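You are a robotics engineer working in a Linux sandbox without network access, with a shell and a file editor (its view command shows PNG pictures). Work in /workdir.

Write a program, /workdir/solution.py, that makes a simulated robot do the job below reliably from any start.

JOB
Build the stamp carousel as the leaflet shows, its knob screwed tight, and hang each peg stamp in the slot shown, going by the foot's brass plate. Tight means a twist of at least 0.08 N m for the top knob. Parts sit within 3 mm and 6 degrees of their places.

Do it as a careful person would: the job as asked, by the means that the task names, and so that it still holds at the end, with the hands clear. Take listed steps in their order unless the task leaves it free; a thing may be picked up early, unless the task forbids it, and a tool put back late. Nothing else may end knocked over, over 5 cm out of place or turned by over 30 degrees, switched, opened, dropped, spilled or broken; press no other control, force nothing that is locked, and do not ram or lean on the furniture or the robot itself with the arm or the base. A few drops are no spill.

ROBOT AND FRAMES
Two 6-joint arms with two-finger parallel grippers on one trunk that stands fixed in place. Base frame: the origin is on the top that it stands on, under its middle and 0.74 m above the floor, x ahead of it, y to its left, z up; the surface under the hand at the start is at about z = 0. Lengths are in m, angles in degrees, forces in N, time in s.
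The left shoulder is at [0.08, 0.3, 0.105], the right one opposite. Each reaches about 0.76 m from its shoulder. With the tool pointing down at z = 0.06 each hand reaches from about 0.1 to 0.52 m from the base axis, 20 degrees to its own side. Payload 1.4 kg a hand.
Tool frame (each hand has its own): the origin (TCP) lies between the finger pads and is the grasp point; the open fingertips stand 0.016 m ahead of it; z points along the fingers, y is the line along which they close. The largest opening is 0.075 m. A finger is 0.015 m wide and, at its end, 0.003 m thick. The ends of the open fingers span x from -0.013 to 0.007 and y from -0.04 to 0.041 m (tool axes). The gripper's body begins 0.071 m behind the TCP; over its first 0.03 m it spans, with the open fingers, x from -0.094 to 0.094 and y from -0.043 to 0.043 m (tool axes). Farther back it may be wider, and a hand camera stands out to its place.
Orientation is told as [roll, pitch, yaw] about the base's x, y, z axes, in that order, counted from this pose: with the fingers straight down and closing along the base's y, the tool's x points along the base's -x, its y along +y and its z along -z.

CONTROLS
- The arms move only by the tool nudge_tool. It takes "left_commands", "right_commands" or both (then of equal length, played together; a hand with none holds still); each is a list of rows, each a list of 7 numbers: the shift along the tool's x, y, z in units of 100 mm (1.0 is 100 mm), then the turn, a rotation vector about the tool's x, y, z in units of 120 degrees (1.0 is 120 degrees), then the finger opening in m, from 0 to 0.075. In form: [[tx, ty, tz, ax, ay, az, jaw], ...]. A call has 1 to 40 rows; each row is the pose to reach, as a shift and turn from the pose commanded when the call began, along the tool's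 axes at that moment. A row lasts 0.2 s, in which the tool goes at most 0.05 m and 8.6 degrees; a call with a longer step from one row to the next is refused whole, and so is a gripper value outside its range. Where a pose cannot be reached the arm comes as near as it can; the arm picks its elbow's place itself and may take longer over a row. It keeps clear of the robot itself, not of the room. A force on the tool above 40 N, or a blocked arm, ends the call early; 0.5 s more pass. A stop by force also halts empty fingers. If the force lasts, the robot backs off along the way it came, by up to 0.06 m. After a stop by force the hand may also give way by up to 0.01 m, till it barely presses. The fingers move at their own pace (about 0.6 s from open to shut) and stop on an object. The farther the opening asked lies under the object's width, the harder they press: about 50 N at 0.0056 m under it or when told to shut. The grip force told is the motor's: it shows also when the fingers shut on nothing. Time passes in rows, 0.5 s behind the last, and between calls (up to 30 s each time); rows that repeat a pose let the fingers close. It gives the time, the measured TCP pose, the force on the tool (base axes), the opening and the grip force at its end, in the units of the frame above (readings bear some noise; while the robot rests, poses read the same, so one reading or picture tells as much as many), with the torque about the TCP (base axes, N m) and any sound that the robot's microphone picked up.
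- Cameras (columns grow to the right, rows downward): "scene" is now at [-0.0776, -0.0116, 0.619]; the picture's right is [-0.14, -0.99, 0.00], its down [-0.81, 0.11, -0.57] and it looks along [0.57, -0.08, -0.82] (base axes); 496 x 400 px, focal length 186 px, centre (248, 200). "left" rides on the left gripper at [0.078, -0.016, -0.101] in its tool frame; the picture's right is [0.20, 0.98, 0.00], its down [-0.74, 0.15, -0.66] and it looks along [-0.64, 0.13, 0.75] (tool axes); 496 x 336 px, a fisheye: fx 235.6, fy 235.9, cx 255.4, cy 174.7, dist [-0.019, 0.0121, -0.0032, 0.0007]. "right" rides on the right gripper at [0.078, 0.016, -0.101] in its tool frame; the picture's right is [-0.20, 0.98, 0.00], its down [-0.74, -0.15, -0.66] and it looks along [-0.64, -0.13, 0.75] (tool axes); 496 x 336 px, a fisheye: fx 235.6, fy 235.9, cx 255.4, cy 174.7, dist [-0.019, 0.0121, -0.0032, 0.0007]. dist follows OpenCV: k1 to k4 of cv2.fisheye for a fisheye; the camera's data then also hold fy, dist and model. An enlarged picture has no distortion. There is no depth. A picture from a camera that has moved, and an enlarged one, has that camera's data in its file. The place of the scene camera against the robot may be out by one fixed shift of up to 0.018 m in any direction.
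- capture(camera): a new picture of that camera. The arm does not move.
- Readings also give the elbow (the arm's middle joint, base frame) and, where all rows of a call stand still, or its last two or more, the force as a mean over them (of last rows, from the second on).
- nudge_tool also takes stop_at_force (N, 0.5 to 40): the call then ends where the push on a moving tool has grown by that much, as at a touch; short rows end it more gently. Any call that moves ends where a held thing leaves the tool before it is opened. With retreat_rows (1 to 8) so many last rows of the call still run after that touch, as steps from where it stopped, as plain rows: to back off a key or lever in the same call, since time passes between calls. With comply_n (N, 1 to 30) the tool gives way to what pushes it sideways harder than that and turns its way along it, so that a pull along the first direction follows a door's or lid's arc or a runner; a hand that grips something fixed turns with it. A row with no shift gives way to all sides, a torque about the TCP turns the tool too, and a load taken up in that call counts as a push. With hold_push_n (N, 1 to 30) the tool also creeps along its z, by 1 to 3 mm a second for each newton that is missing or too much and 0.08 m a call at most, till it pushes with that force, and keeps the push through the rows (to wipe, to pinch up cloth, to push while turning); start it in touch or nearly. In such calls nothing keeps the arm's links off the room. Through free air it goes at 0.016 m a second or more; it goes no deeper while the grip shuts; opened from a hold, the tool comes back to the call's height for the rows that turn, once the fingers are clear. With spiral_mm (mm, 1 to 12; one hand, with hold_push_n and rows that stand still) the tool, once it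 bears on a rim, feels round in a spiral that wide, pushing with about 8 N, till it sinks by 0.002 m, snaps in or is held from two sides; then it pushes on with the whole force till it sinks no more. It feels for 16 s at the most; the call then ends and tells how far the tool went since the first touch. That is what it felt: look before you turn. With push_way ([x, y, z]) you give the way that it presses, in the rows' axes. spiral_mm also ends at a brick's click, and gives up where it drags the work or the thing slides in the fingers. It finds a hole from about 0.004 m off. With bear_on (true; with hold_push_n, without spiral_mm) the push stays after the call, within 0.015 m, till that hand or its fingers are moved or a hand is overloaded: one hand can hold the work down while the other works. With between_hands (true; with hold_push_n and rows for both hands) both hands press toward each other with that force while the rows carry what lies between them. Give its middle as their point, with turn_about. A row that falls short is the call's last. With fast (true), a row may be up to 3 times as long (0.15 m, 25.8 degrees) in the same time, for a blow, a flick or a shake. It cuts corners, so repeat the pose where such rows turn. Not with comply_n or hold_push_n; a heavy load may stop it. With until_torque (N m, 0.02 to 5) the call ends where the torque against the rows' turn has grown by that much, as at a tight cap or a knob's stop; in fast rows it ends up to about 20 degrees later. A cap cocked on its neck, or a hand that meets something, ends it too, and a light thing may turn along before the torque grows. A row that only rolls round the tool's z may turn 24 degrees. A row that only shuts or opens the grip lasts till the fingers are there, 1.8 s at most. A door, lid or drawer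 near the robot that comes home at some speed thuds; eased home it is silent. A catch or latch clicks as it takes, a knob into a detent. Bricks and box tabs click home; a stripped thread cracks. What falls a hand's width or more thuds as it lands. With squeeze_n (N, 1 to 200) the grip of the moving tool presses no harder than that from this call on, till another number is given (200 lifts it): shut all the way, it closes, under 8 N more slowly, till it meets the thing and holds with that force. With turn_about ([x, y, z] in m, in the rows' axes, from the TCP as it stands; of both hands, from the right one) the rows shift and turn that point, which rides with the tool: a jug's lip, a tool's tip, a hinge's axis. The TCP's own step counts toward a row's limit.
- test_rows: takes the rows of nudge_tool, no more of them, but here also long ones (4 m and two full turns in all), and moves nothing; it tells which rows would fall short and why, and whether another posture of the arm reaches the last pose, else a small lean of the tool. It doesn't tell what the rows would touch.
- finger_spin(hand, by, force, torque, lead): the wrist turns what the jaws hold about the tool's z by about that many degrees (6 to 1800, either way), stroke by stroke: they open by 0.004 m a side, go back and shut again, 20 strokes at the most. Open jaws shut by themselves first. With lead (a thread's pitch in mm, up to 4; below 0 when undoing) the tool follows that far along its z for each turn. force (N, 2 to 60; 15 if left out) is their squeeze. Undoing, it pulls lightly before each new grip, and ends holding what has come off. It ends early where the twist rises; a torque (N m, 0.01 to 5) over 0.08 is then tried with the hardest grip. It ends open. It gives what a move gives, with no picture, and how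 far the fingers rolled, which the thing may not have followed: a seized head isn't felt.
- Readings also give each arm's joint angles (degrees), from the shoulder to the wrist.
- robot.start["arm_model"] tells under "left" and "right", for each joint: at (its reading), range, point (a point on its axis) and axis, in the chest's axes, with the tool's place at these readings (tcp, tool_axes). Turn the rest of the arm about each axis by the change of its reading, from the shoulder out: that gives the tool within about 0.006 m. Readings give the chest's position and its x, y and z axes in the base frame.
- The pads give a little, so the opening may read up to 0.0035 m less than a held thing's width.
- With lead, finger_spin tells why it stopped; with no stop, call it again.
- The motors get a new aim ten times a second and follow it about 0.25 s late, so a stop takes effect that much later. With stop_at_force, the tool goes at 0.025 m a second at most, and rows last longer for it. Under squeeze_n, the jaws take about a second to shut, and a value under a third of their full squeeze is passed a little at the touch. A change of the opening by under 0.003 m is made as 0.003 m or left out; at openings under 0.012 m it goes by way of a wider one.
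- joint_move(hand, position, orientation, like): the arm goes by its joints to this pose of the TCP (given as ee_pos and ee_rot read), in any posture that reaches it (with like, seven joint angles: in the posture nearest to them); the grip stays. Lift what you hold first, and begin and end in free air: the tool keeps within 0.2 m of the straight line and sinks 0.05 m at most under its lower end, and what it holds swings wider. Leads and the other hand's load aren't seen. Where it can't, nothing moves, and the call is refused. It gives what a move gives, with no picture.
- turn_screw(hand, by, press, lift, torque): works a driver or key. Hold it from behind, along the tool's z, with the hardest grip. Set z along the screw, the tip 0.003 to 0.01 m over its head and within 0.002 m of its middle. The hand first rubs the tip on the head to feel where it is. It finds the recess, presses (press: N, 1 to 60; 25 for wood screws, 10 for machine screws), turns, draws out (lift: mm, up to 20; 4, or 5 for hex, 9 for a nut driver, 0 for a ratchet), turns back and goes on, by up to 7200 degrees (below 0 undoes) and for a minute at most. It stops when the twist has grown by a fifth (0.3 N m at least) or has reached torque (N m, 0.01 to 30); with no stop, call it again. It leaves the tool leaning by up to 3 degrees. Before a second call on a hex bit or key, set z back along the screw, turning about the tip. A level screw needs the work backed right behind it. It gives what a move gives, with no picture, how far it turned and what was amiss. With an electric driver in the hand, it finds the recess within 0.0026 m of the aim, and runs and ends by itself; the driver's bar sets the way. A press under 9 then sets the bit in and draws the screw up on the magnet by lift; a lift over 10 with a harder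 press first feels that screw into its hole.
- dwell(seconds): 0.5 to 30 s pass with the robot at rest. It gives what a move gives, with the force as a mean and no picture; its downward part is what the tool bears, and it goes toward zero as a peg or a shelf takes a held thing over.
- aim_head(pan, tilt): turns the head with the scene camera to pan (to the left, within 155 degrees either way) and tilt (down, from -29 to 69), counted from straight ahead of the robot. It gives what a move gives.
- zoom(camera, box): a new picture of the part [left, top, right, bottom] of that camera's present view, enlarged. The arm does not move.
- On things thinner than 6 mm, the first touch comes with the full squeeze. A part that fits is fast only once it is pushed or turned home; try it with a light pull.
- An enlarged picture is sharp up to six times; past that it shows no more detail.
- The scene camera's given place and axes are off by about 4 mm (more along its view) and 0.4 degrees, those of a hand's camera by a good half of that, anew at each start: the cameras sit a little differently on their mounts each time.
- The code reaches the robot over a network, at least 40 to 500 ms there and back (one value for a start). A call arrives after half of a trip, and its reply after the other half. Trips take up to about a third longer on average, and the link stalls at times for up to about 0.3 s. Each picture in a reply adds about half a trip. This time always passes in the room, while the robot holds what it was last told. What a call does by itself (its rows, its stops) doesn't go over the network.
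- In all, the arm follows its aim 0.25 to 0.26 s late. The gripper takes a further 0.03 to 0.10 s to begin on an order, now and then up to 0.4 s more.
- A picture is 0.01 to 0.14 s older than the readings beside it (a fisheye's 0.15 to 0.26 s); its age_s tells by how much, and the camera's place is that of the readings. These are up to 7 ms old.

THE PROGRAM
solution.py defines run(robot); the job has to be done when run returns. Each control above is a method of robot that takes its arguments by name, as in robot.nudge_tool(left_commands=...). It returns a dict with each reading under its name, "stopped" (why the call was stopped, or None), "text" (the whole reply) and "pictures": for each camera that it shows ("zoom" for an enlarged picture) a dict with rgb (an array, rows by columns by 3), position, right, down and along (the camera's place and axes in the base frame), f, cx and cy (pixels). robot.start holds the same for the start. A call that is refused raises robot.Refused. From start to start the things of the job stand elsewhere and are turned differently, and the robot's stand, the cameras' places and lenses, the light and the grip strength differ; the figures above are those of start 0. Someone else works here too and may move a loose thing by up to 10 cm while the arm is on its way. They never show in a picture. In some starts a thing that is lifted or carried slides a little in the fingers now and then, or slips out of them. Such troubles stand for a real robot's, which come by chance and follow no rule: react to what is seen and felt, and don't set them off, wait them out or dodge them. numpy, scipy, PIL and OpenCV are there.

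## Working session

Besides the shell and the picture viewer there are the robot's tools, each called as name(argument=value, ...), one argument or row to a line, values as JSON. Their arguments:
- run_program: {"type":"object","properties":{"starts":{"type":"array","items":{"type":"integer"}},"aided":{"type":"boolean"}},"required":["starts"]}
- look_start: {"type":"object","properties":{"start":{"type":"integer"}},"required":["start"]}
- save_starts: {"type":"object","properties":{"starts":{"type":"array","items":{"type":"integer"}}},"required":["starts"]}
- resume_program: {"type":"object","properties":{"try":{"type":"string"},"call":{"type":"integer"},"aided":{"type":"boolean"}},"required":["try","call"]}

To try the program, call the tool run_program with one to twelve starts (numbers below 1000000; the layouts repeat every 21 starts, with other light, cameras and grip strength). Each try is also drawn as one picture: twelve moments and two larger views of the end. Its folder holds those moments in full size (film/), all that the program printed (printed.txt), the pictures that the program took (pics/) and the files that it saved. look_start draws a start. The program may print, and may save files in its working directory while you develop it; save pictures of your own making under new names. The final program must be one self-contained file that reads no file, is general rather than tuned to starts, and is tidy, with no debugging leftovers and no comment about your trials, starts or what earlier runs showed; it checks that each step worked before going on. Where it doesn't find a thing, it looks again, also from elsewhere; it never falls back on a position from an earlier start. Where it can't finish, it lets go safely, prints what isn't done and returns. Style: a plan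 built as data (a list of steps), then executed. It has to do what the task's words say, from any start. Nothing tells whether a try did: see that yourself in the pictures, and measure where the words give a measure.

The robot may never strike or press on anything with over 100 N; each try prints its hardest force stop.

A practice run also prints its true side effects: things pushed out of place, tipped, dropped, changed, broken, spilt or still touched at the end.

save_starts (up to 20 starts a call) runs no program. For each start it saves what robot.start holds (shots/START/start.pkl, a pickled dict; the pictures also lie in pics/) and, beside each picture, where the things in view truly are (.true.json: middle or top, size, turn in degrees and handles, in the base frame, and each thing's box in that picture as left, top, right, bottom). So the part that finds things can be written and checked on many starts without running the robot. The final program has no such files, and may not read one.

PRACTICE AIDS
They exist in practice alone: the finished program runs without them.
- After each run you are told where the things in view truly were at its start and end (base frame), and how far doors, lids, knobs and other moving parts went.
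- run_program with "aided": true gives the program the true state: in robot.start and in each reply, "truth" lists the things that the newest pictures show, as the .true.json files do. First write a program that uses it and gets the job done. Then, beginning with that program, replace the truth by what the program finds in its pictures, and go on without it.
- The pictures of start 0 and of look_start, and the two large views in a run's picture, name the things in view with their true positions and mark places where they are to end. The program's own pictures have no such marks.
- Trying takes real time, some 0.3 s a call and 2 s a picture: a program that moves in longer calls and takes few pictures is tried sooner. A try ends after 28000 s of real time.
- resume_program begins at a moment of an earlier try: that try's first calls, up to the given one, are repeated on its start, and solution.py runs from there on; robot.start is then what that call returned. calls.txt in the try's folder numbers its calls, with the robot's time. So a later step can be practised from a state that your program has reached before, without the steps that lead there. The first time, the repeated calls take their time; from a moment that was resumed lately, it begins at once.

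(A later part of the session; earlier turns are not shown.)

View /workdir/start0/pics/000_scene.png

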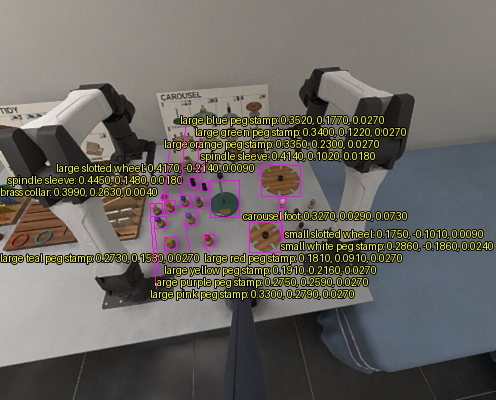

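```bash
cd /workdir && ls runs runs/012_start1 && cat runs/012_start1/dev.txt | cut -c1-260 | head -90; cat lib.py; nproc; free -g
```

```text
runs:
002_start1
003_start1
004_start0
004_start2
004_start3
004_start4
004_start5
004_start6
005_start1
006_start1
007_start1
007_start2
008_start1
009_start0
009_start12
009_start16
009_start17
009_start19
009_start3
009_start7
010_start1
011_start1
012_start1
013_start5

runs/012_start1:
calls.txt
ck196.pkl
ck236.pkl
dev.txt
film
film.png
first.txt
log.pkl
m
pics
printed.txt
solution.py
start.pkl
===== green left 22.0 350.0 -20.00000000000003 8.595598474468611
155 move right 17 t=198.4 at=[ 220. -360.  254.] miss=[-0.1  0.6 -2.4  0.  -0.1 -0.1] w=31.9 g=0.0 F=[-0.4, -1.2, 0.9] T=[-0.01, -0.01, -0.01]  
156 move left 12 t=201.4 at=[336.  147.3  97.1] miss=[ 2.4  0.2 -4.2  0.3 -0.1  0.4] w=35.0 g=0.0 F=[0.5, -0.5, 0.2] T=[0.03, 0.02, -0.01]  
157 see left full n=306 low=foot:0.57/51 dtool=[ 0.5  0.4  0.9 -0.2 -0.2 -0.1]
158 move left 4 t=203.2 at=[338.2 147.7  69. ] miss=[ 0.1 -0.2  1.7  0.1 -0.1 -0. ] w=35.0 g=0.0 F=[1.6, -0.9, 1.1] T=[-0.01, 0.0, -0.05]  
159 see left full n=327 low=foot:0.57/65 dtool=[ 0.3 -0.3  0.4 -0.1 -0.1 -0. ]
160 move left 3 t=204.7 at=[338.2 147.6  53.2] miss=[ 0.1  0.  -0.4  0.2  0.1 -0.1] w=35.0 g=0.1 F=[0.2, -0.5, 0.8] T=[-0.04, -0.01, -0.04]  
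161 see left zoom n=226 low=green:0.67/163 dtool=[-0.3  0.  -1.   0.  -0.1  0. ]
162 move left 2 t=206.0 at=[339.3 147.   53.3] miss=[-0.9  0.6 -0.4 -0.3  0.  -0.1] w=35.0 g=0.1 F=[0.1, 0.0, -0.3] T=[0.03, 0.01, 0.01]  
163 move left 2 t=207.0 at=[337.4 149.   51.8] miss=[ 0.9 -1.4  1.2 -0.3 -0.1 -0.1] w=35.0 g=0.1 F=[0.0, -0.7, -0.4] T=[0.01, -0.01, -0.01]  
164 move left 2 t=208.1 at=[339.1 148.   52.4] miss=[-0.4  0.   0.5 -0.1  0.2 -0.1] w=35.0 g=0.1 F=[0.6, -1.2, 1.4] T=[0.0, -0.01, -0.01]  
165 move left 2 t=209.1 at=[338.1 147.2  53.9] miss=[ 0.3  0.4 -1.   0.2 -0.2 -0. ] w=35.0 g=0.1 F=[0.3, 0.0, -0.2] T=[-0.02, 0.01, 0.03]  
166 move left 3 t=210.9 at=[337.9 147.   54. ] miss=[ 0.2  0.2 -0.1 -0.  -0.   0.1] w=18.8 g=25.9 F=[0.6, 0.2, 0.2] T=[-0.01, 0.01, -0.01]  
167 move left 5 t=212.5 at=[338.7 147.2  92.4] miss=[-1.1 -0.6  1.7 -0.  -0.   0. ] w=18.8 g=26.0 F=[-0.1, 0.0, -0.7] T=[0.03, 0.0, 0.03]  
168 see left full n=312 low=foot:0.50/54 dtool=[-0.2  0.5  0.1 -0.1 -0.   0. ] held green 0.90/27 off=[ 0.9  0.3 -1.  -0.5  0.8  0.2] onfoot=[ -28.9 -115.8   39. ] lean=[-0.6  0.8] sd=1.5
169 see left zoom n=267 low=green:0.63/103,blue:0.53/59 dtool=[ 0.1 -0.1 -0.2 -0.1  0.1 -0.1] held green 0.63/103 off=[ 0.9  0.5 -2.2 -0.8 -0.2  0.8] onfoot=[ -28.5 -116.1   39.9] lean=[0.3 0.8] sd=1.2
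170 move left 12 t=216.1 at=[428.    6.4 122. ] miss=[-0.7  1.1 -3.1 -0.1 -0.  -0.4] w=18.8 g=25.4 F=[-0.4, -0.3, 0.3] T=[0.02, 0.03, 0.06]  
171 see left full n=180 low= dtool=[ 0.3  0.1 -0.6  0.2  0.1 -0.1] held green 0.92/26 off=[ 1.3  0.5 -1.7 -0.9  0.6  0.9] onfoot=[-94.3  38.1  68.5] lean=[-0.4  1. ] sd=1.1
172 see left zoom n=284 low=green:0.67/98 dtool=[-0.  -0.2 -0.4 -0.   0.1  0. ] held green 0.67/98 off=[ 1.   0.6 -2.2 -0.7 -0.1  1. ] onfoot=[-94.4  38.2  68.5] lean=[-0.2  0.5] sd=1.0
173 move left 5 t=218.3 at=[426.    7.9  80.8] miss=[ 1.5  0.2  2.7 -0.4 -0.2  0.1] w=18.8 g=25.1 F=[0.9, -1.5, 0.6] T=[0.02, 0.04, -0.02]  
174 see left full n=224 low=foot:0.53/80 dtool=[-0.2  0.5 -0.6  0.1  0.  -0.1] held green 0.82/15 off=[ 0.7  0.6 -1.3 -0.8  0.   1. ] onfoot=[-92.3  37.8  27. ] lean=[0.  0.5] sd=1.0
175 see left zoom n=257 low=knob:0.26/15 dtool=[-0.  -0.1 -0.2 -0.   0.1 -0. ] held green 0.84/61 off=[ 0.3  0.7 -1.2 -0.6 -0.1  1.2] onfoot=[-92.5  38.1  26.9] lean=[-0.   0.3] sd=0.8
176 move left 3 t=220.1 at=[419.2  10.7  83.8] miss=[-0.4 -0.8  0.2  0.4 -0.   0.5] w=18.8 g=25.3 F=[0.0, 1.0, -0.8] T=[0.02, 0.01, -0.04]  
177 move left 2 t=221.2 at=[419.1   9.8  85.1] miss=[-0.3  0.1 -1.2  0.   0.3 -0.1] w=18.8 g=25.3 F=[-0.3, 1.0, 0.6] T=[-0.01, 0.0, 0.01]  
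178 move left 2 t=222.2 at=[419.1   9.1  84.3] miss=[-0.4  0.9 -0.4  0.1  0.1  0. ] w=18.8 g=24.9 F=[-1.5, 0.9, 0.4] T=[0.0, 0.0, -0.03]  
179 move left 2 t=223.2 at=[417.6  10.6  82.8] miss=[ 1.1 -0.6  1.1 -0.2 -0.2 -0.1] w=18.8 g=25.9 F=[1.3, -1.3, 0.4] T=[0.02, 0.02, -0.01]  
180 move left 2 t=224.2 at=[419.9  10.   85.7] miss=[-1.2 -0.  -1.8  0.1  0.1 -0.1] w=18.8 g=24.8 F=[1.7, -1.2, 0.1] T=[0.02, 0.01, 0.04]  
181 see left full n=248 low=foot:0.55/83 dtool=[ 0.6  0.2  0.3  0.  -0.   0. ] held green 0.80/14 off=[ 0.6  0.6 -0.4 -0.6  0.3  1.2] onfoot=[-88.1  35.   32.1] lean=[-0.1  0.1] sd=0.9
182 see left zoom n=240 low=lwheel:0.01/76,green:0.69/60,sleeve2:0.43/91,knob:0.00/13 dtool=[ 0.  0. -0.  0. -0. -0.] held green 0.69/60 off=[ 0.7  0.8 -0.9 -0.5  0.1  1.3] onfoot=[-88.   34.7  32.5] lean=[-0.  -0.1] sd=0.6
183 move left 6 t=226.6 at=[398.   15.1  82.7] miss=[ 0.2 -0.7  1.6 -0.1 -0.3  0. ] w=18.8 g=25.0 F=[1.3, 0.1, -0.3] T=[-0.01, 0.03, 0.02]  
184 move left 2 t=227.6 at=[397.4  14.7  83.7] miss=[ 1.  -0.3  0.5  0.2 -0.   0.1] w=18.8 g=25.6 F=[1.9, -1.4, 0.7] T=[0.01, 0.05, 0.02]  
185 move left 2 t=228.6 at=[398.8  13.8  85.9] miss=[-0.4  0.6 -1.8  0.3  0.4  0.1] w=18.8 g=25.7 F=[0.2, 0.9, -0.4] T=[0.01, 0.04, 0.05]  
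186 move left 2 t=229.6 at=[398.8  14.5  83.8] miss=[-0.5 -0.1  0.4 -0.2 -0.1 -0.1] w=18.8 g=25.6 F=[-0.4, 0.5, 0.6] T=[-0.03, 0.0, -0.02]  
187 see left full n=251 low=foot:0.51/73,green:0.64/8 dtool=[ 0.6  0.9 -0.   0.1  0.  -0. ] held green 0.64/8 off=[ 0.5  0.8 -1.  -0.6  0.5  1.3] onfoot=[-68.2  25.9  30.5] lean=[-0.3  0.6] sd=1.0
188 see left zoom n=218 low=foot:0.00/32,green:0.55/30 dtool=[ 0.2 -0.2 -0.3 -0.   0.1 -0. ] held green 0.55/30 off=[-0.1  0.8 -0.9 -0.4 -0.   1.3] onfoot=[-68.6  26.5  30.3] lean=[-0.2  0. ] sd=0.5
189 move left 2 t=231.2 at=[391.3  16.3  81.9] miss=[ 0.6 -0.2  1.7 -0.4 -0.1 -0.1] w=18.8 g=25.6 F=[0.9, -0.1, 0.0] T=[0.02, 0.03, 0.01]  
190 move left 2 t=232.2 at=[393.2  16.4  84.2] miss=[-1.3 -0.3 -0.6  0.1 -0.1 -0.1] w=18.8 g=25.4 F=[-1.4, 0.7, -1.7] T=[0.01, -0.01, 0.02]  
191 move left 2 t=233.2 at=[392.   16.7  83.5] miss=[ 0.  -0.5  0.1  0.  -0.2 -0. ] w=18.8 g=25.3 F=[0.7, -1.0, 0.7] T=[-0.01, 0.01, 0.01]  
192 move left 2 t=234.2 at=[391.1  15.2  80.4] miss=[ 1.   0.9 -0.3 -0.1  0.1  0.1] w=18.8 g=24.9 F=[1.1, -0.6, -0.6] T=[0.01, 0.0, 0.01]  
193 move left 3 t=235.6 at=[391.5  14.8  80.3] miss=[-0.9 -0.2  0.1  0.2  0.3 -0.1] w=28.8 g=0.0 F=[0.6, -0.3, -0.5] T=[0.0, 0.01, 0.01]  
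194 move left 5 t=237.2 at=[391.   15.  121.4] miss=[ 0.3 -0.4 -1.   0.1  0.2  0. ] w=28.8 g=0.0 F=[0.5, 0.1, -0.2] T=[0.03, -0.02, 0.01]  
195 see left full n=221 low=foot:0.35/44 dtool=[ 0.   1.1 -0.3  0.1 -0.2  0.2]
local green [-60.6  25.5 -29.4] [  0.7   0.2 157.5]
CHECKPOINT 196 green
===== red left 22.0 310.0 -220.0 7.843432562180196
197 move left 15 t=243.4 at=[216.  105.2  94. ] miss=[ 1.2  2.5 -0.6 -0.3 -0.3  0. ] w=34.7 g=0.0 F=[0.2, -0.1, 0.7] T=[-0.02, -0.01, 0.01]  
198 see left full n=359 low=foot:0.50/34,lwheel:0.70/32 dtool=[ 0.6  0.7 -0.6  0.1 -0.2  0.1]
199 move left 3 t=245.0 at=[217.8 111.1  70.5] miss=[-0.4 -2.3  0.6  0.1  0.2 -0.1] w=34.7 g=0.0 F=[0.4, -0.1, 0.1] T=[0.04, -0.01, 0.01]  
200 see left full n=363 low=foot:0.56/24,lwheel:0.57/20 dtool=[ 0.2  0.1  0.1 -0.  -0.2 -0.1]
201 move left 3 t=246.8 at=[217.8 109.2  52.9] miss=[-0.9 -0.8  0.1  0.1 -0.2  0.1] w=34.7 g=0.0 F=[-0.5, 0.1, 0.5] T=[0.0, 0.01, 0.0]  
202 see left zoom n=219 low=red:0.67/164 dtool=[ 0.2 -0.2 -0.8  0.  -0.  -0. ]
203 move left 2 t=248.1 at=[216.9 109.2  52.7] miss=[ 0.6 -0.1  0.3 -0.   0.2  0.2] w=34.7 g=0.1 F=[0.7, -1.1, 0.1] T=[0.02, 0.04, 0.01]  
204 move left 2 t=249.1 at=[217.5 109.   53.5] miss=[-0.   0.  -0.4 -0.   0.2 -0. ] w=34.7 g=0.0 F=[-0.8, -0.3, -1.0] T=[0.0, 0.0, -0.05]  
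205 move left 3 t=250.9 at=[217.7 108.9  53.2] miss=[-0.2  0.1  0.3 -0.1 -0.1  0. ] w=18.5 g=25.3 F=[-0.6, -0.2, 0.5] T=[0.04, -0.05, 0.0]  
206 move left 5 t=252.5 at=[217.2 108.5  92.2] miss=[ 0.3  0.3  1.3  0.1  0.1 -0. ] w=18.5 g=25.2 F=[-0.9, 0.7, -0.1] T=[0.01, 0.01, 0.01]  
207 see left full n=325 low=foot:0.32/15 dtool=[ 0.6  0.9  0.3  0.1 -0.1  0.3] held red 0.98/28 off=[ 0.5 -0.9 -0.1  0.6  1.  -0.1] onfoot=[ 98.4 -94.2  39.1] lean=[-1.   0.5] sd=1.0
208 see left zoom n=192 low=foot:0.19/43,lwheel:0.03/36,teal:0.05/13 dtool=[ 0.  0.  0.  0. -0. -0.] held red 0.83/101 off=[ 0.  -0.7 -0.4  1.1  0.4  0.3] onfoot=[ 98.1 -94.1  39.6] lean=[-0.9 -0.2] sd=0.6
209 move left 11 t=256.3 at=[245.2 -25.2 123.2] miss=[-2.2  1.3 -3.4  0.  -0.3 -0. ] w=18.5 g=25.1 F=[-0.4, 0.4, 0.2] T=[0.02, 0.03, 0.02]  
210 see left full n=288 low=foot:0.23/43 dtool=[-0.1  0.3 -1.6  0.3 -0.3  0.1] held red 0.94/24 off=[ 0.6 -0.8 -0.4  1.   1.2  0.4] onfoot=[91.6 42.3 68.6] lean=[-0.7  1. ] sd=0.9
211 see left zoom n=253 low=lwheel:0.43/121,white:0.39/40 dtool=[ 0.  0. -0.  0. -0. -0.] held red 0.79/93 off=[ 0.2 -0.7 -0.8  1.1  0.4  0.6] onfoot=[91.3 42.5 69. ] lean=[-0.4  0.2] sd=0.6
212 move left 5 t=258.7 at=[243.7 -22.5  84.4] miss=[-0.1 -0.9  0.2  0.1  0.1 -0.1] w=18.5 g=25.5 F=[-0.9, 0.6, -1.2] T=[0.01, 0.01, 0.02]  
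213 see left full n=329 low=foot:0.43/68 dtool=[-0.2  0.1 -0.8  0.1 -0.  -0.1] held red 0.98/28 off=[ 0.6 -0.7 -0.5  1.1  1.   0.6] onfoot=[92.6 39.9 30.6] lean=[-0.5  0.6] sd=0.9
214 see left zoom n=230 low=foot:0.69/19,lwheel:0.16/87,white:0.34/24 dtool=[ 0.  0.  0.  0.  0. -0.] held red 0.81/100 off=[ 0.2 -0.6 -0.8  1.2  0.4  0.8] onfoot=[92.5 39.6 31. ] lean=[-0.2 -0. ] sd=0.5
215 move left 3 t=260.7 at=[250.  -19.   84.5] miss=[ 0.5 -0.1 -0.1  0.   0.3 -0.1] w=18.5 g=25.0 F=[0.2, 0.7, -0.1] T=[0.02, 0.04, 0.01]  
216 move left 2 t=261.7 at=[250.  -19.5  83.7] miss=[ 0.5  0.5  0.5  0.1 -0.2 -0.1] w=18.5 g=25.8 F=[-0.2, -0.1, -0.3] T=[-0.03, -0.05, 0.04]  
217 move left 2 t=262.7 at=[249.7 -19.1  84.3] miss=[ 0.8  0.1 -0.1 -0.1 -0.2  0.3] w=18.5 g=25.2 F=[0.9, -1.5, -0.2] T=[0.0, 0.02, -0.01]  
218 move left 2 t=263.8 at=[250.6 -18.6  83.8] miss=[-0.1 -0.4  0.4 -0.2  0.1  0.1] w=18.5 g=25.3 F=[0.2, -1.1, 0.4] T=[-0.01, 0.01, 0.0]  
219 see left full n=329 low=foot:0.48/63,green:0.00/6 dtool=[ 0.2  0.4 -0.4  0.1 -0.1  0.1] held red 0.95/26 off=[ 0.5 -0.7 -0.2  1.1  1.   0.9] onfoot=[84.8 36.2 30.2] lean=[-0.4  0.9] sd=0.9
220 see left zoom n=198 low=foot:0.64/22,lwheel:0.07/79 dtool=[ 0. -0.  0.  0.  0. -0.] held red 0.87/97 off=[ 0.1 -0.6 -0.5  1.2  0.4  0.8] onfoot=[84.6 36.4 30.7] lean=[-0.3  0.4] sd=0.5
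221 move left 6 t=266.4 at=[256.8 -12.7  83.3] miss=[11.1  4.9  1.3  1.5 -2.9  0.3] w=18.5 g=25.6 F=[-3.3, -2.2, -1.7] T=[-0.07, 0.07, 0.04]  
222 move left 3 t=267.6 at=[274.3  -3.2  85. ] miss=[-6.5 -4.6 -0.2 -1.4  2.2 -0.6] w=18.5 g=25.5 F=[-1.0, 0.2, -0.7] T=[-0.01, 0.03, 0.04]  
223 move left 2 t=268.6 at=[272.1  -6.9  86.5] miss=[-4.3 -0.8 -2.  -0.2  1.1  0.1] w=18.5 g=25.0 F=[-0.8, 0.6, 0.0] T=[-0.05, 0.02, 0.01]  
224 move left 2 t=269.7 at=[268.2  -7.4  83.6] miss=[-0.3 -0.3  0.7  0.  -0.1  0.2] w=18.5 g=25.0 F=[-0.2, 0.8, -0.3] T=[-0.03, -0.03, -0.01]  
225 move left 2 t=270.7 at=[267.5  -8.7  84.7] miss=[ 0.4  1.  -0.4  0.1 -0.  -0.2] w=18.5 g=25.2 F=[-0.2, 0.1, 0.1] T=[-0.03, -0.02, -0.02]  
226 see left full n=303 low=foot:0.43/55 dtool=[ 0.3  0.3 -1.   0.1 -0.2  0.1] held red 0.92/17 off=[ 0.8 -0.7  0.1  1.   2.2  0.9] onfoot=[66.6 29.2 30.1] lean=[-0.8  1.8] sd=0.9
227 see left zoom n=174 low=foot:0.13/26,lwheel:0.14/86 dtool=[-0. -0.  0. -0.  0.  0.] held red 0.83/62 off=[-0.1 -0.7 -0.   1.3  0.6  0.8] onfoot=[66.3 29.9 30.5] lean=[-0.4  0.2] sd=0.5
228 move left 2 t=272.6 at=[273.4  -4.7  84.2] miss=[-0.6  0.5  0.2 -0.2 -0.  -0.2] w=18.5 g=25.1 F=[-0.8, -0.4, -0.5] T=[0.01, -0.02, 0.02]  
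229 move left 2 t=273.6 at=[273.2  -3.   83.3] miss=[-0.3 -1.2  1.   0.1 -0.2  0.2] w=18.5 g=25.0 F=[0.7, -0.8, 0.0] T=[0.01, 0.02, -0.02]  
230 move left 2 t=274.7 at=[272.6  -4.1  84.7] miss=[ 0.3 -0.1 -0.4  0.1  0.2  0.1] w=18.5 g=24.9 F=[0.3, 0.1, 0.0] T=[-0.02, 0.02, -0.02]  
231 move left 2 t=275.7 at=[273.5  -4.4  84.8] miss=[-0.6  0.2 -0.5  0.2 -0.2  0.1] w=18.5 g=25.5 F=[-1.1, -0.3, 0.0] T=[-0.02, -0.01, 0.03]  
232 move left 3 t=276.9 at=[271.7  -3.7  80. ] miss=[ 1.1 -0.5  0.8 -0.3  0.1  0.1] w=18.5 g=24.6 F=[0.7, -1.0, 0.2] T=[0.0, 0.04, -0.02]  
233 move left 3 t=278.3 at=[272.7  -4.6  80. ] miss=[-1.   0.8  0.1  0.   0.   0. ] w=28.6 g=0.1 F=[-0.1, 0.2, -0.1] T=[-0.02, 0.01, -0.04]  
234 move left 5 t=279.9 at=[272.6  -5.6 119.4] miss=[ 0.1  0.9  0.9 -0.  -0.   0.1] w=28.6 g=0.1 F=[-0.2, -0.2, -0.3] T=[-0.03, 0.0, 0.0]  
235 see left full n=284 low=foot:0.44/38 dtool=[ 0.3  0.5 -0.3  0.2  0.   0. ]
local red [ 62.6  24.7 -29.4] [ 0.1  0.2 22.5]
CHECKPOINT 236 red
import os; os.environ['OMP_NUM_THREADS']='1'; os.environ['OPENBLAS_NUM_THREADS']='1'
import pickle,json,glob,sys,time
for f in sorted(glob.glob('/workdir/src/*.py')): exec(compile(open(f).read(),f,'exec'))
from mont import mont
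exec(compile(open('/workdir/dev.py').read(),'dev.py','exec'))
np.set_printoptions(precision=2,suppress=True,linewidth=200)
U=np.repeat([1e3,57.3],3)
def truth(start):
    out={}
    for t in json.load(open(f'/workdir/shots/{start}/pics/000_scene.true.json'))['things']:
        n=t['name']; w=n.split()
        k='foot' if 'foot' in n else w[1] if 'collar' in n or 'sleeve' in n or 'stamp' in n else n[0]+'wheel'
        if k in('collar','sleeve'): k+='2' if k+'1' in out else '1'
        out[k]=Pose([t['centre'][0],t['centre'][1],0],rot_z((t['yaw']-90)*DEG))
    return out
class Replay:
    class Refused(Exception): pass
    def __init__(s,run):
        s.dir=f'/workdir/runs/{run}'; s.log=pickle.load(open(s.dir+'/log.pkl','rb')); s.n=0
        files=iter(sorted((f for f in glob.glob(s.dir+'/pics/*.png') if not os.path.basename(f).startswith('000_')),key=lambda f:int(os.path.basename(f).split('_')[0])))
        s.first=int(open(s.dir+'/dev.txt').read().split()[0])-1 if 0 else 0
        s.files={(n+1,c):next(files,None) for n,e in enumerate(s.log) for c in e[2]['pictures']}
        f=s.dir+'/start.pkl'
        s.start=pickle.load(open(f if os.path.exists(f) else f'/workdir/shots/{run.split("start")[1]}/start.pkl','rb'))
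    def reply(s,n):
        name,kw,r,_=s.log[n-1]; r=dict(r)
        r['pictures']={c:dict(p,rgb=cv2.imread(s.files[n,c])[:,:,::-1]) for c,p in r['pictures'].items()}
        return r
    def __getattr__(s,name):
        def g(**kw):
            s.n+=1; assert s.log[s.n-1][0]==name,(s.n,name,s.log[s.n-1][0]); return s.reply(s.n)
        return g
def overlay(w,s,scale=1,gamma=0.7,label=False):
    view=s.view; im=(255*(view.rgb[:,:,::-1]/255.)**gamma).astype('u1'); im=cv2.resize(im,None,fx=scale,fy=scale,interpolation=cv2.INTER_CUBIC)
    x=w.belief.x; seen=set()
    for o in outlines(view,w.camera(s.camera,view,x)[0],{k:b[:2] for k,b in w.bodies(s.camera,x).items()}):
        if o.piece.material=='robot' or o.piece.kind=='rim': continue
        for p in o.uv[o.free]: cv2.circle(im,tuple(np.round(((p+.5)*scale-.5)*8).astype(int)),6,(0,255,0),-1,cv2.LINE_AA,3)
        if label and o.name not in seen: cv2.putText(im,o.name,tuple((o.uv.max(0)*scale).astype(int)),0,0.5,(0,255,255),1); seen.add(o.name)
    return im

def snapshot(run,n,_c={}):
    """World and sighting as they were just before the measure at call n."""
    if run not in _c: _c[run]=Replay(run)
    R=_c[run]; st=pickle.load(open(f'{R.dir}/m/{n:04d}.pkl','rb')); w=World(R); set_state(w,st)
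    first=int(open(R.dir+'/first.txt').read()) if os.path.exists(R.dir+'/first.txt') else 0
    pic=list(R.reply(n-first)['pictures'].values())[0]
    return w,w.sighting(st['camera'],View(pic)),st['names']
def snaps(run): return sorted(int(os.path.basename(f)[:-4]) for f in glob.glob(f'/workdir/runs/{run}/m/*.pkl'))
def verdicts(w,s,names,scale=1,gamma=0.6):
    view=s.view; im=(255*(view.rgb[:,:,::-1]/255.)**gamma).astype('u1'); im=cv2.resize(im,None,fx=scale,fy=scale,interpolation=cv2.INTER_CUBIC)
    x=w.belief.x; cam,cs=w.camera(s.camera,view,x); B=w.bodies(s.camera,x); seen=outlines(view,cam,{k:b[:2] for k,b in B.items()})
    for name in names:
        ps=[o for o in seen if o.name==name and o.free.any()]
        if not ps: continue
        t=Trace(view,name,ps,cam,cs,*B[name][1:]); t.search(s.image,4); t.evidence(0*x,0)
        for p,f,a in zip(t.uv,t.support>0.15,t.alien): cv2.circle(im,tuple(np.round(((p+.5)*scale-.5)*8).astype(int)),9,(0,255,0) if f else (0,0,255) if a else (0,255,255),-1,cv2.LINE_AA,3)
    return im
2
               total        used        free      shared  buff/cache   available
Mem:               3           0           3           0           0           3
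Swap:              0           0           0
```

```bash
cd /workdir && cat exp8.py; cut -c1-170 runs/013_start5/dev.txt | head -90; cat t14.py
```

```text
def run(robot):
    robot=Logged(robot)
    try:
        k=begin(robot); w=k.world; a=w.arms['left']; open('first.txt','w').write('0')
        k.follow(a,[line(a.pose,Pose([0.36,0.22,0.16],tool_axes(-40*DEG,25*DEG)))])
        w.call('dwell',seconds=0.5)
        for c in ('left','right'):
            for pt in ((0.45,0.15,0),(0.4,0.1,0.05),(0.45,0.25,0)):
                w.capture(c); w.zoom(c,vec(*pt)*[1,w.arms[c].side,1],0.12)
        cmd=Pose(); 
        def go(label,shifts):
            nonlocal cmd
            before=a.reading
            r=w.call('nudge_tool',left_commands=[[*map(float,a.reading.R.T@vec(*s)*MM/0.1),0,0,0,0.075] for s in shifts])
            cmd=cmd.shifted(vec(*shifts[-1])*MM)
            note(label,'cmd',cmd.p*1e3,'err',(a.reading.p-p0-cmd.p)*1e3,'moved',before.twist_to(a.reading)*_U)
        p0=a.reading.p
        for i in range(4): go('still2',[(0,0,0)]*2)
        for i in range(3): go('still10',[(0,0,0)]*10)
        for i in range(8): go('x.5',[(.5,0,0)]*2)
        for i in range(8): go('-z.5',[(0,0,-.5)]*2)
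        for i in range(8): go('y.5',[(0,.5,0)]*2)
        for d in ((1,0,0),(0,1,0),(0,0,1)):
            for n,hold in ((1,1),(5,1),(5,8),(15,1)):
                for s in (1,-1):
                    go(f'{d} {s} n{n} h{hold}',[s*10*vec(*d)*min(1,(i+1)/n) for i in range(n+hold)])
    except Exception: note(traceback.format_exc())
    finally: robot.save()
1 move left 8 t=2.2 at=[359.8 220.3 159.9] miss=[ 0.2 -0.3  0.1  0.  -0.3 -0.2] w=75.0 g=0.1 F=[0.2, -0.2, 1.3] T=[-0.01, -0.03, 0.03]  
still2 cmd [0. 0. 0.] err [0. 0. 0.] moved [0.  0.  0.  0.1 0.1 0. ]
still2 cmd [0. 0. 0.] err [-0.1  0.   0. ] moved [-0.1  0.   0.   0.   0.   0. ]
still2 cmd [0. 0. 0.] err [-0.1  0.   0. ] moved [0. 0. 0. 0. 0. 0.]
still2 cmd [0. 0. 0.] err [-0.1  0.   0. ] moved [0. 0. 0. 0. 0. 0.]
still10 cmd [0. 0. 0.] err [-0.1  0.   0. ] moved [0. 0. 0. 0. 0. 0.]
still10 cmd [0. 0. 0.] err [-0.1  0.   0. ] moved [ 0.   0.   0.  -0.1 -0.1 -0. ]
still10 cmd [0. 0. 0.] err [-0.1  0.   0. ] moved [0. 0. 0. 0. 0. 0.]
x.5 cmd [0.5 0.  0. ] err [-0.6  0.   0. ] moved [0. 0. 0. 0. 0. 0.]
x.5 cmd [1. 0. 0.] err [ 0.  -0.7  0.6] moved [ 1.1 -0.7  0.6 -0.  -0.  -0.1]
x.5 cmd [1.5 0.  0. ] err [-0.4 -0.3  0.6] moved [0.1 0.4 0.  0.  0.  0.1]
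x.5 cmd [2. 0. 0.] err [-0.9 -0.3  0.5] moved [ 0.   0.  -0.1  0.   0.   0. ]
x.5 cmd [2.5 0.  0. ] err [-1.3 -0.3  0.5] moved [0.1 0.  0.  0.  0.  0. ]
x.5 cmd [3. 0. 0.] err [-0.9  0.2  0. ] moved [ 0.9  0.5 -0.5  0.   0.   0. ]
x.5 cmd [3.5 0.  0. ] err [-1.4  0.2  0. ] moved [0. 0. 0. 0. 0. 0.]
x.5 cmd [4. 0. 0.] err [-1.1 -0.6  0. ] moved [ 0.8 -0.8  0.   0.   0.   0. ]
-z.5 cmd [ 4.   0.  -0.5] err [-1.  -0.2  0.5] moved [0.1 0.4 0.  0.  0.  0. ]
-z.5 cmd [ 4.  0. -1.] err [-1.  -0.2  1. ] moved [0. 0. 0. 0. 0. 0.]
-z.5 cmd [ 4.   0.  -1.5] err [-0.4 -0.2  0.3] moved [ 0.6  0.  -1.2  0.  -0.1  0. ]
-z.5 cmd [ 4.  0. -2.] err [-0.4 -0.2  0.8] moved [0. 0. 0. 0. 0. 0.]
-z.5 cmd [ 4.   0.  -2.5] err [-0.3  0.1  0.5] moved [ 0.1  0.3 -0.8  0.   0.   0. ]
-z.5 cmd [ 4.  0. -3.] err [ 0.  -0.5  0.5] moved [ 0.3 -0.6 -0.5  0.   0.  -0.1]
-z.5 cmd [ 4.   0.  -3.5] err [-0.3 -0.1 -0.3] moved [-0.3  0.4 -1.3 -0.   0.1  0.1]
-z.5 cmd [ 4.  0. -4.] err [-0.3 -0.1  0.2] moved [0. 0. 0. 0. 0. 0.]
y.5 cmd [ 4.   0.5 -4. ] err [-0.3 -0.6  0.2] moved [0. 0. 0. 0. 0. 0.]
y.5 cmd [ 4.  1. -4.] err [-0.4 -0.3 -0.2] moved [-0.1  0.8 -0.4  0.   0.   0. ]
y.5 cmd [ 4.   1.5 -4. ] err [-0.4 -0.8 -0.2] moved [0. 0. 0. 0. 0. 0.]
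y.5 cmd [ 4.  2. -4.] err [ 0.1 -0.1 -0.4] moved [ 0.5  1.2 -0.2  0.   0.   0. ]
y.5 cmd [ 4.   2.5 -4. ] err [-0.1 -0.3 -0.7] moved [-0.2  0.3 -0.3  0.   0.   0. ]
y.5 cmd [ 4.  3. -4.] err [-0.5 -0.3 -0.7] moved [-0.4  0.5  0.   0.   0.   0. ]
y.5 cmd [ 4.   3.5 -4. ] err [ 0.  -0.3 -0.8] moved [ 0.5  0.5 -0.1  0.1 -0.1  0. ]
y.5 cmd [ 4.  4. -4.] err [-0.2 -0.5 -1.2] moved [-0.2  0.3 -0.4  0.   0.   0. ]
(1, 0, 0) 1 n1 h1 cmd [14.  4. -4.] err [-0.2 -0.1 -0.1] moved [10.   0.4  1.1 -0.1 -0.2 -0. ]
(1, 0, 0) -1 n1 h1 cmd [ 4.  4. -4.] err [ 0.8  0.1 -0.5] moved [-9.   0.2 -0.4 -0.  -0.  -0.3]
(1, 0, 0) 1 n5 h1 cmd [14.  4. -4.] err [-0.1 -0.5  0.1] moved [ 9.1 -0.6  0.6  0.   0.   0.3]
(1, 0, 0) -1 n5 h1 cmd [ 4.  4. -4.] err [ 1.  -0.3 -0.3] moved [-8.9  0.2 -0.4 -0.  -0.  -0.3]
(1, 0, 0) 1 n5 h8 cmd [14.  4. -4.] err [-1.4  0.1 -1. ] moved [ 7.6  0.4 -0.7  0.1  0.2  0.3]
(1, 0, 0) -1 n5 h8 cmd [ 4.  4. -4.] err [ 0.7 -0.4 -0.4] moved [-7.9 -0.5  0.6 -0.1 -0.2 -0.2]
(1, 0, 0) 1 n15 h1 cmd [14.  4. -4.] err [-1.3 -0.2 -0.9] moved [ 8.   0.2 -0.5 -0.   0.1  0.2]
(1, 0, 0) -1 n15 h1 cmd [ 4.  4. -4.] err [ 0.  -0.6 -1.1] moved [-8.7 -0.4 -0.2 -0.   0.  -0.2]
(0, 1, 0) 1 n1 h1 cmd [ 4. 14. -4.] err [ 0.3 -0.6 -0.8] moved [ 0.3 10.   0.3  0.1 -0.2  0.2]
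(0, 1, 0) -1 n1 h1 cmd [ 4.  4. -4.] err [-0.6 -1.1 -0.1] moved [ -0.9 -10.5   0.7  -0.2   0.   -0.3]
(0, 1, 0) 1 n5 h1 cmd [ 4. 14. -4.] err [ 0.9 -0.5 -1.2] moved [ 1.5 10.6 -1.1  0.2 -0.   0.3]
(0, 1, 0) -1 n5 h1 cmd [ 4.  4. -4.] err [-0.3 -0.1 -0.8] moved [-1.2 -9.6  0.4 -0.1  0.3 -0.3]
(0, 1, 0) 1 n5 h8 cmd [ 4. 14. -4.] err [ 0.6 -0.8 -0.3] moved [ 0.9  9.3  0.5  0.1 -0.3  0.4]
(0, 1, 0) -1 n5 h8 cmd [ 4.  4. -4.] err [-1.  -0.7 -0.8] moved [-1.6 -9.9 -0.5 -0.2  0.2 -0.4]
(0, 1, 0) 1 n15 h1 cmd [ 4. 14. -4.] err [ 0.4 -0.8 -0.6] moved [ 1.4  9.9  0.2  0.2 -0.2  0.3]
(0, 1, 0) -1 n15 h1 cmd [ 4.  4. -4.] err [-1.2 -1.  -0.8] moved [ -1.6 -10.2  -0.2  -0.2   0.2  -0.3]
(0, 0, 1) 1 n1 h1 cmd [4. 4. 6.] err [-0.1 -1.6 -1.3] moved [ 1.1 -0.6  9.5 -0.1 -0.2 -0.1]
(0, 0, 1) -1 n1 h1 cmd [ 4.  4. -4.] err [-0.9 -1.3 -0.3] moved [-0.8  0.3 -9.   0.1  0.3  0.2]
(0, 0, 1) 1 n5 h1 cmd [4. 4. 6.] err [ 0.  -1.1 -0.7] moved [ 0.9  0.2  9.6 -0.1 -0.3 -0.1]
(0, 0, 1) -1 n5 h1 cmd [ 4.  4. -4.] err [-0.4 -0.2 -0.8] moved [ -0.4   0.9 -10.1   0.1   0.3   0.2]
(0, 0, 1) 1 n5 h8 cmd [4. 4. 6.] err [ 0.1 -0.8 -0.3] moved [ 0.5 -0.6 10.5 -0.1 -0.3 -0.1]
(0, 0, 1) -1 n5 h8 cmd [ 4.  4. -4.] err [-1.1 -0.3  0.2] moved [-1.2  0.5 -9.5  0.1  0.3  0.1]
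(0, 0, 1) 1 n15 h1 cmd [4. 4. 6.] err [ 0.3 -0.9 -0.8] moved [ 1.4 -0.6  9.  -0.1 -0.3 -0.1]
(0, 0, 1) -1 n15 h1 cmd [ 4.  4. -4.] err [-0.8 -0.8 -0.3] moved [-1.1  0.1 -9.5  0.1  0.2 -0. ]
exec(open('lib.py').read())
class Fake:
    def __init__(s,st): s.start=pickle.load(open(f'shots/{st}/start.pkl','rb'))
for st in map(int,sys.argv[1:]):
    w=World(Fake(st)); T=truth(st)
    for k,p in T.items(): w.put(w.parts[k],None,p if w.parts[k].keyed else Pose(p.p),np.zeros(6))
    w.fence=fence_around([p.p[:2] for p in T.values()]+[(0.3,-0.33)])
    for a in w.arms.values():
        print([round(joint_margin(a.joints_for(Pose([x,y*a.side,z],tool_axes(yaw*a.side*DEG,t*DEG))))/DEG) for x,y,z,yaw,t in LOOKOUTS],end=' ')
    print(); out=[]; t0=time.time()
    def do(part,seat,rest):
        tr=choose_transfer(w,part,seat,list(w.arms.values()))
        if tr is None: out.append(f'{part.name}:NONE')
        else:
            a=tr.arm; A=tr.grip.tool(w.pose(part),tr.spin); y=lambda P:round(azimuth(-P.R[:,0])/DEG)
            B=seat.checks(tr.grip,tr.spin+tr.turn)[-1 if isinstance(seat,SlotSeat) else 0][1]
            sp=Space(w,[part]); A=A.shifted(tr.way_out+HOVER*UP); legs=route(sp,a,A,B,hand_balls(a,tr.grip.width,(part,tr.grip.tool(Pose(),tr.spin).inverse())))
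            out.append(f'{part.name}:{a.name[0]}{tr.grip.tilt/DEG:.0f},{y(A)}>{y(B)},c{tr.cost:.0f},h{max(p.p[2] for l in legs for p in l)*1e3 if legs else -1:.0f}'+('out' if tr.way_out.any() else '')+('BLK' if isinstance(seat,SlotSeat) and seat.blocked() else ''))
        w.put(part,seat.parent,rest,np.zeros(6))
    P=w.parts; f=T['foot'].p
    sl=sorted(('sleeve1','sleeve2'),key=lambda k:norm(T[k].p-f))
    for k,h in (('collar1',10),(sl[0],18),('lwheel',54)): do(P[k],SpindleSeat(w,P[k],h*MM),Pose(h*MM*UP))
    for k in sorted(LARGE,key=lambda k:norm(T[k].p-f)): s=SlotSeat(w,P[k],P['lwheel'],LARGE.index(k)); do(P[k],s,s.home)
    for k,h in ((sl[1],72),('swheel',108)): do(P[k],SpindleSeat(w,P[k],h*MM),Pose(h*MM*UP))
    s=SlotSeat(w,P['white'],P['swheel'],0); do(P['white'],s,s.home)
    do(P['collar2'],SpindleSeat(w,P['collar2'],126*MM),Pose(126*MM*UP))
    print(st,'%.0fs'%(time.time()-t0),' '.join(out))
```

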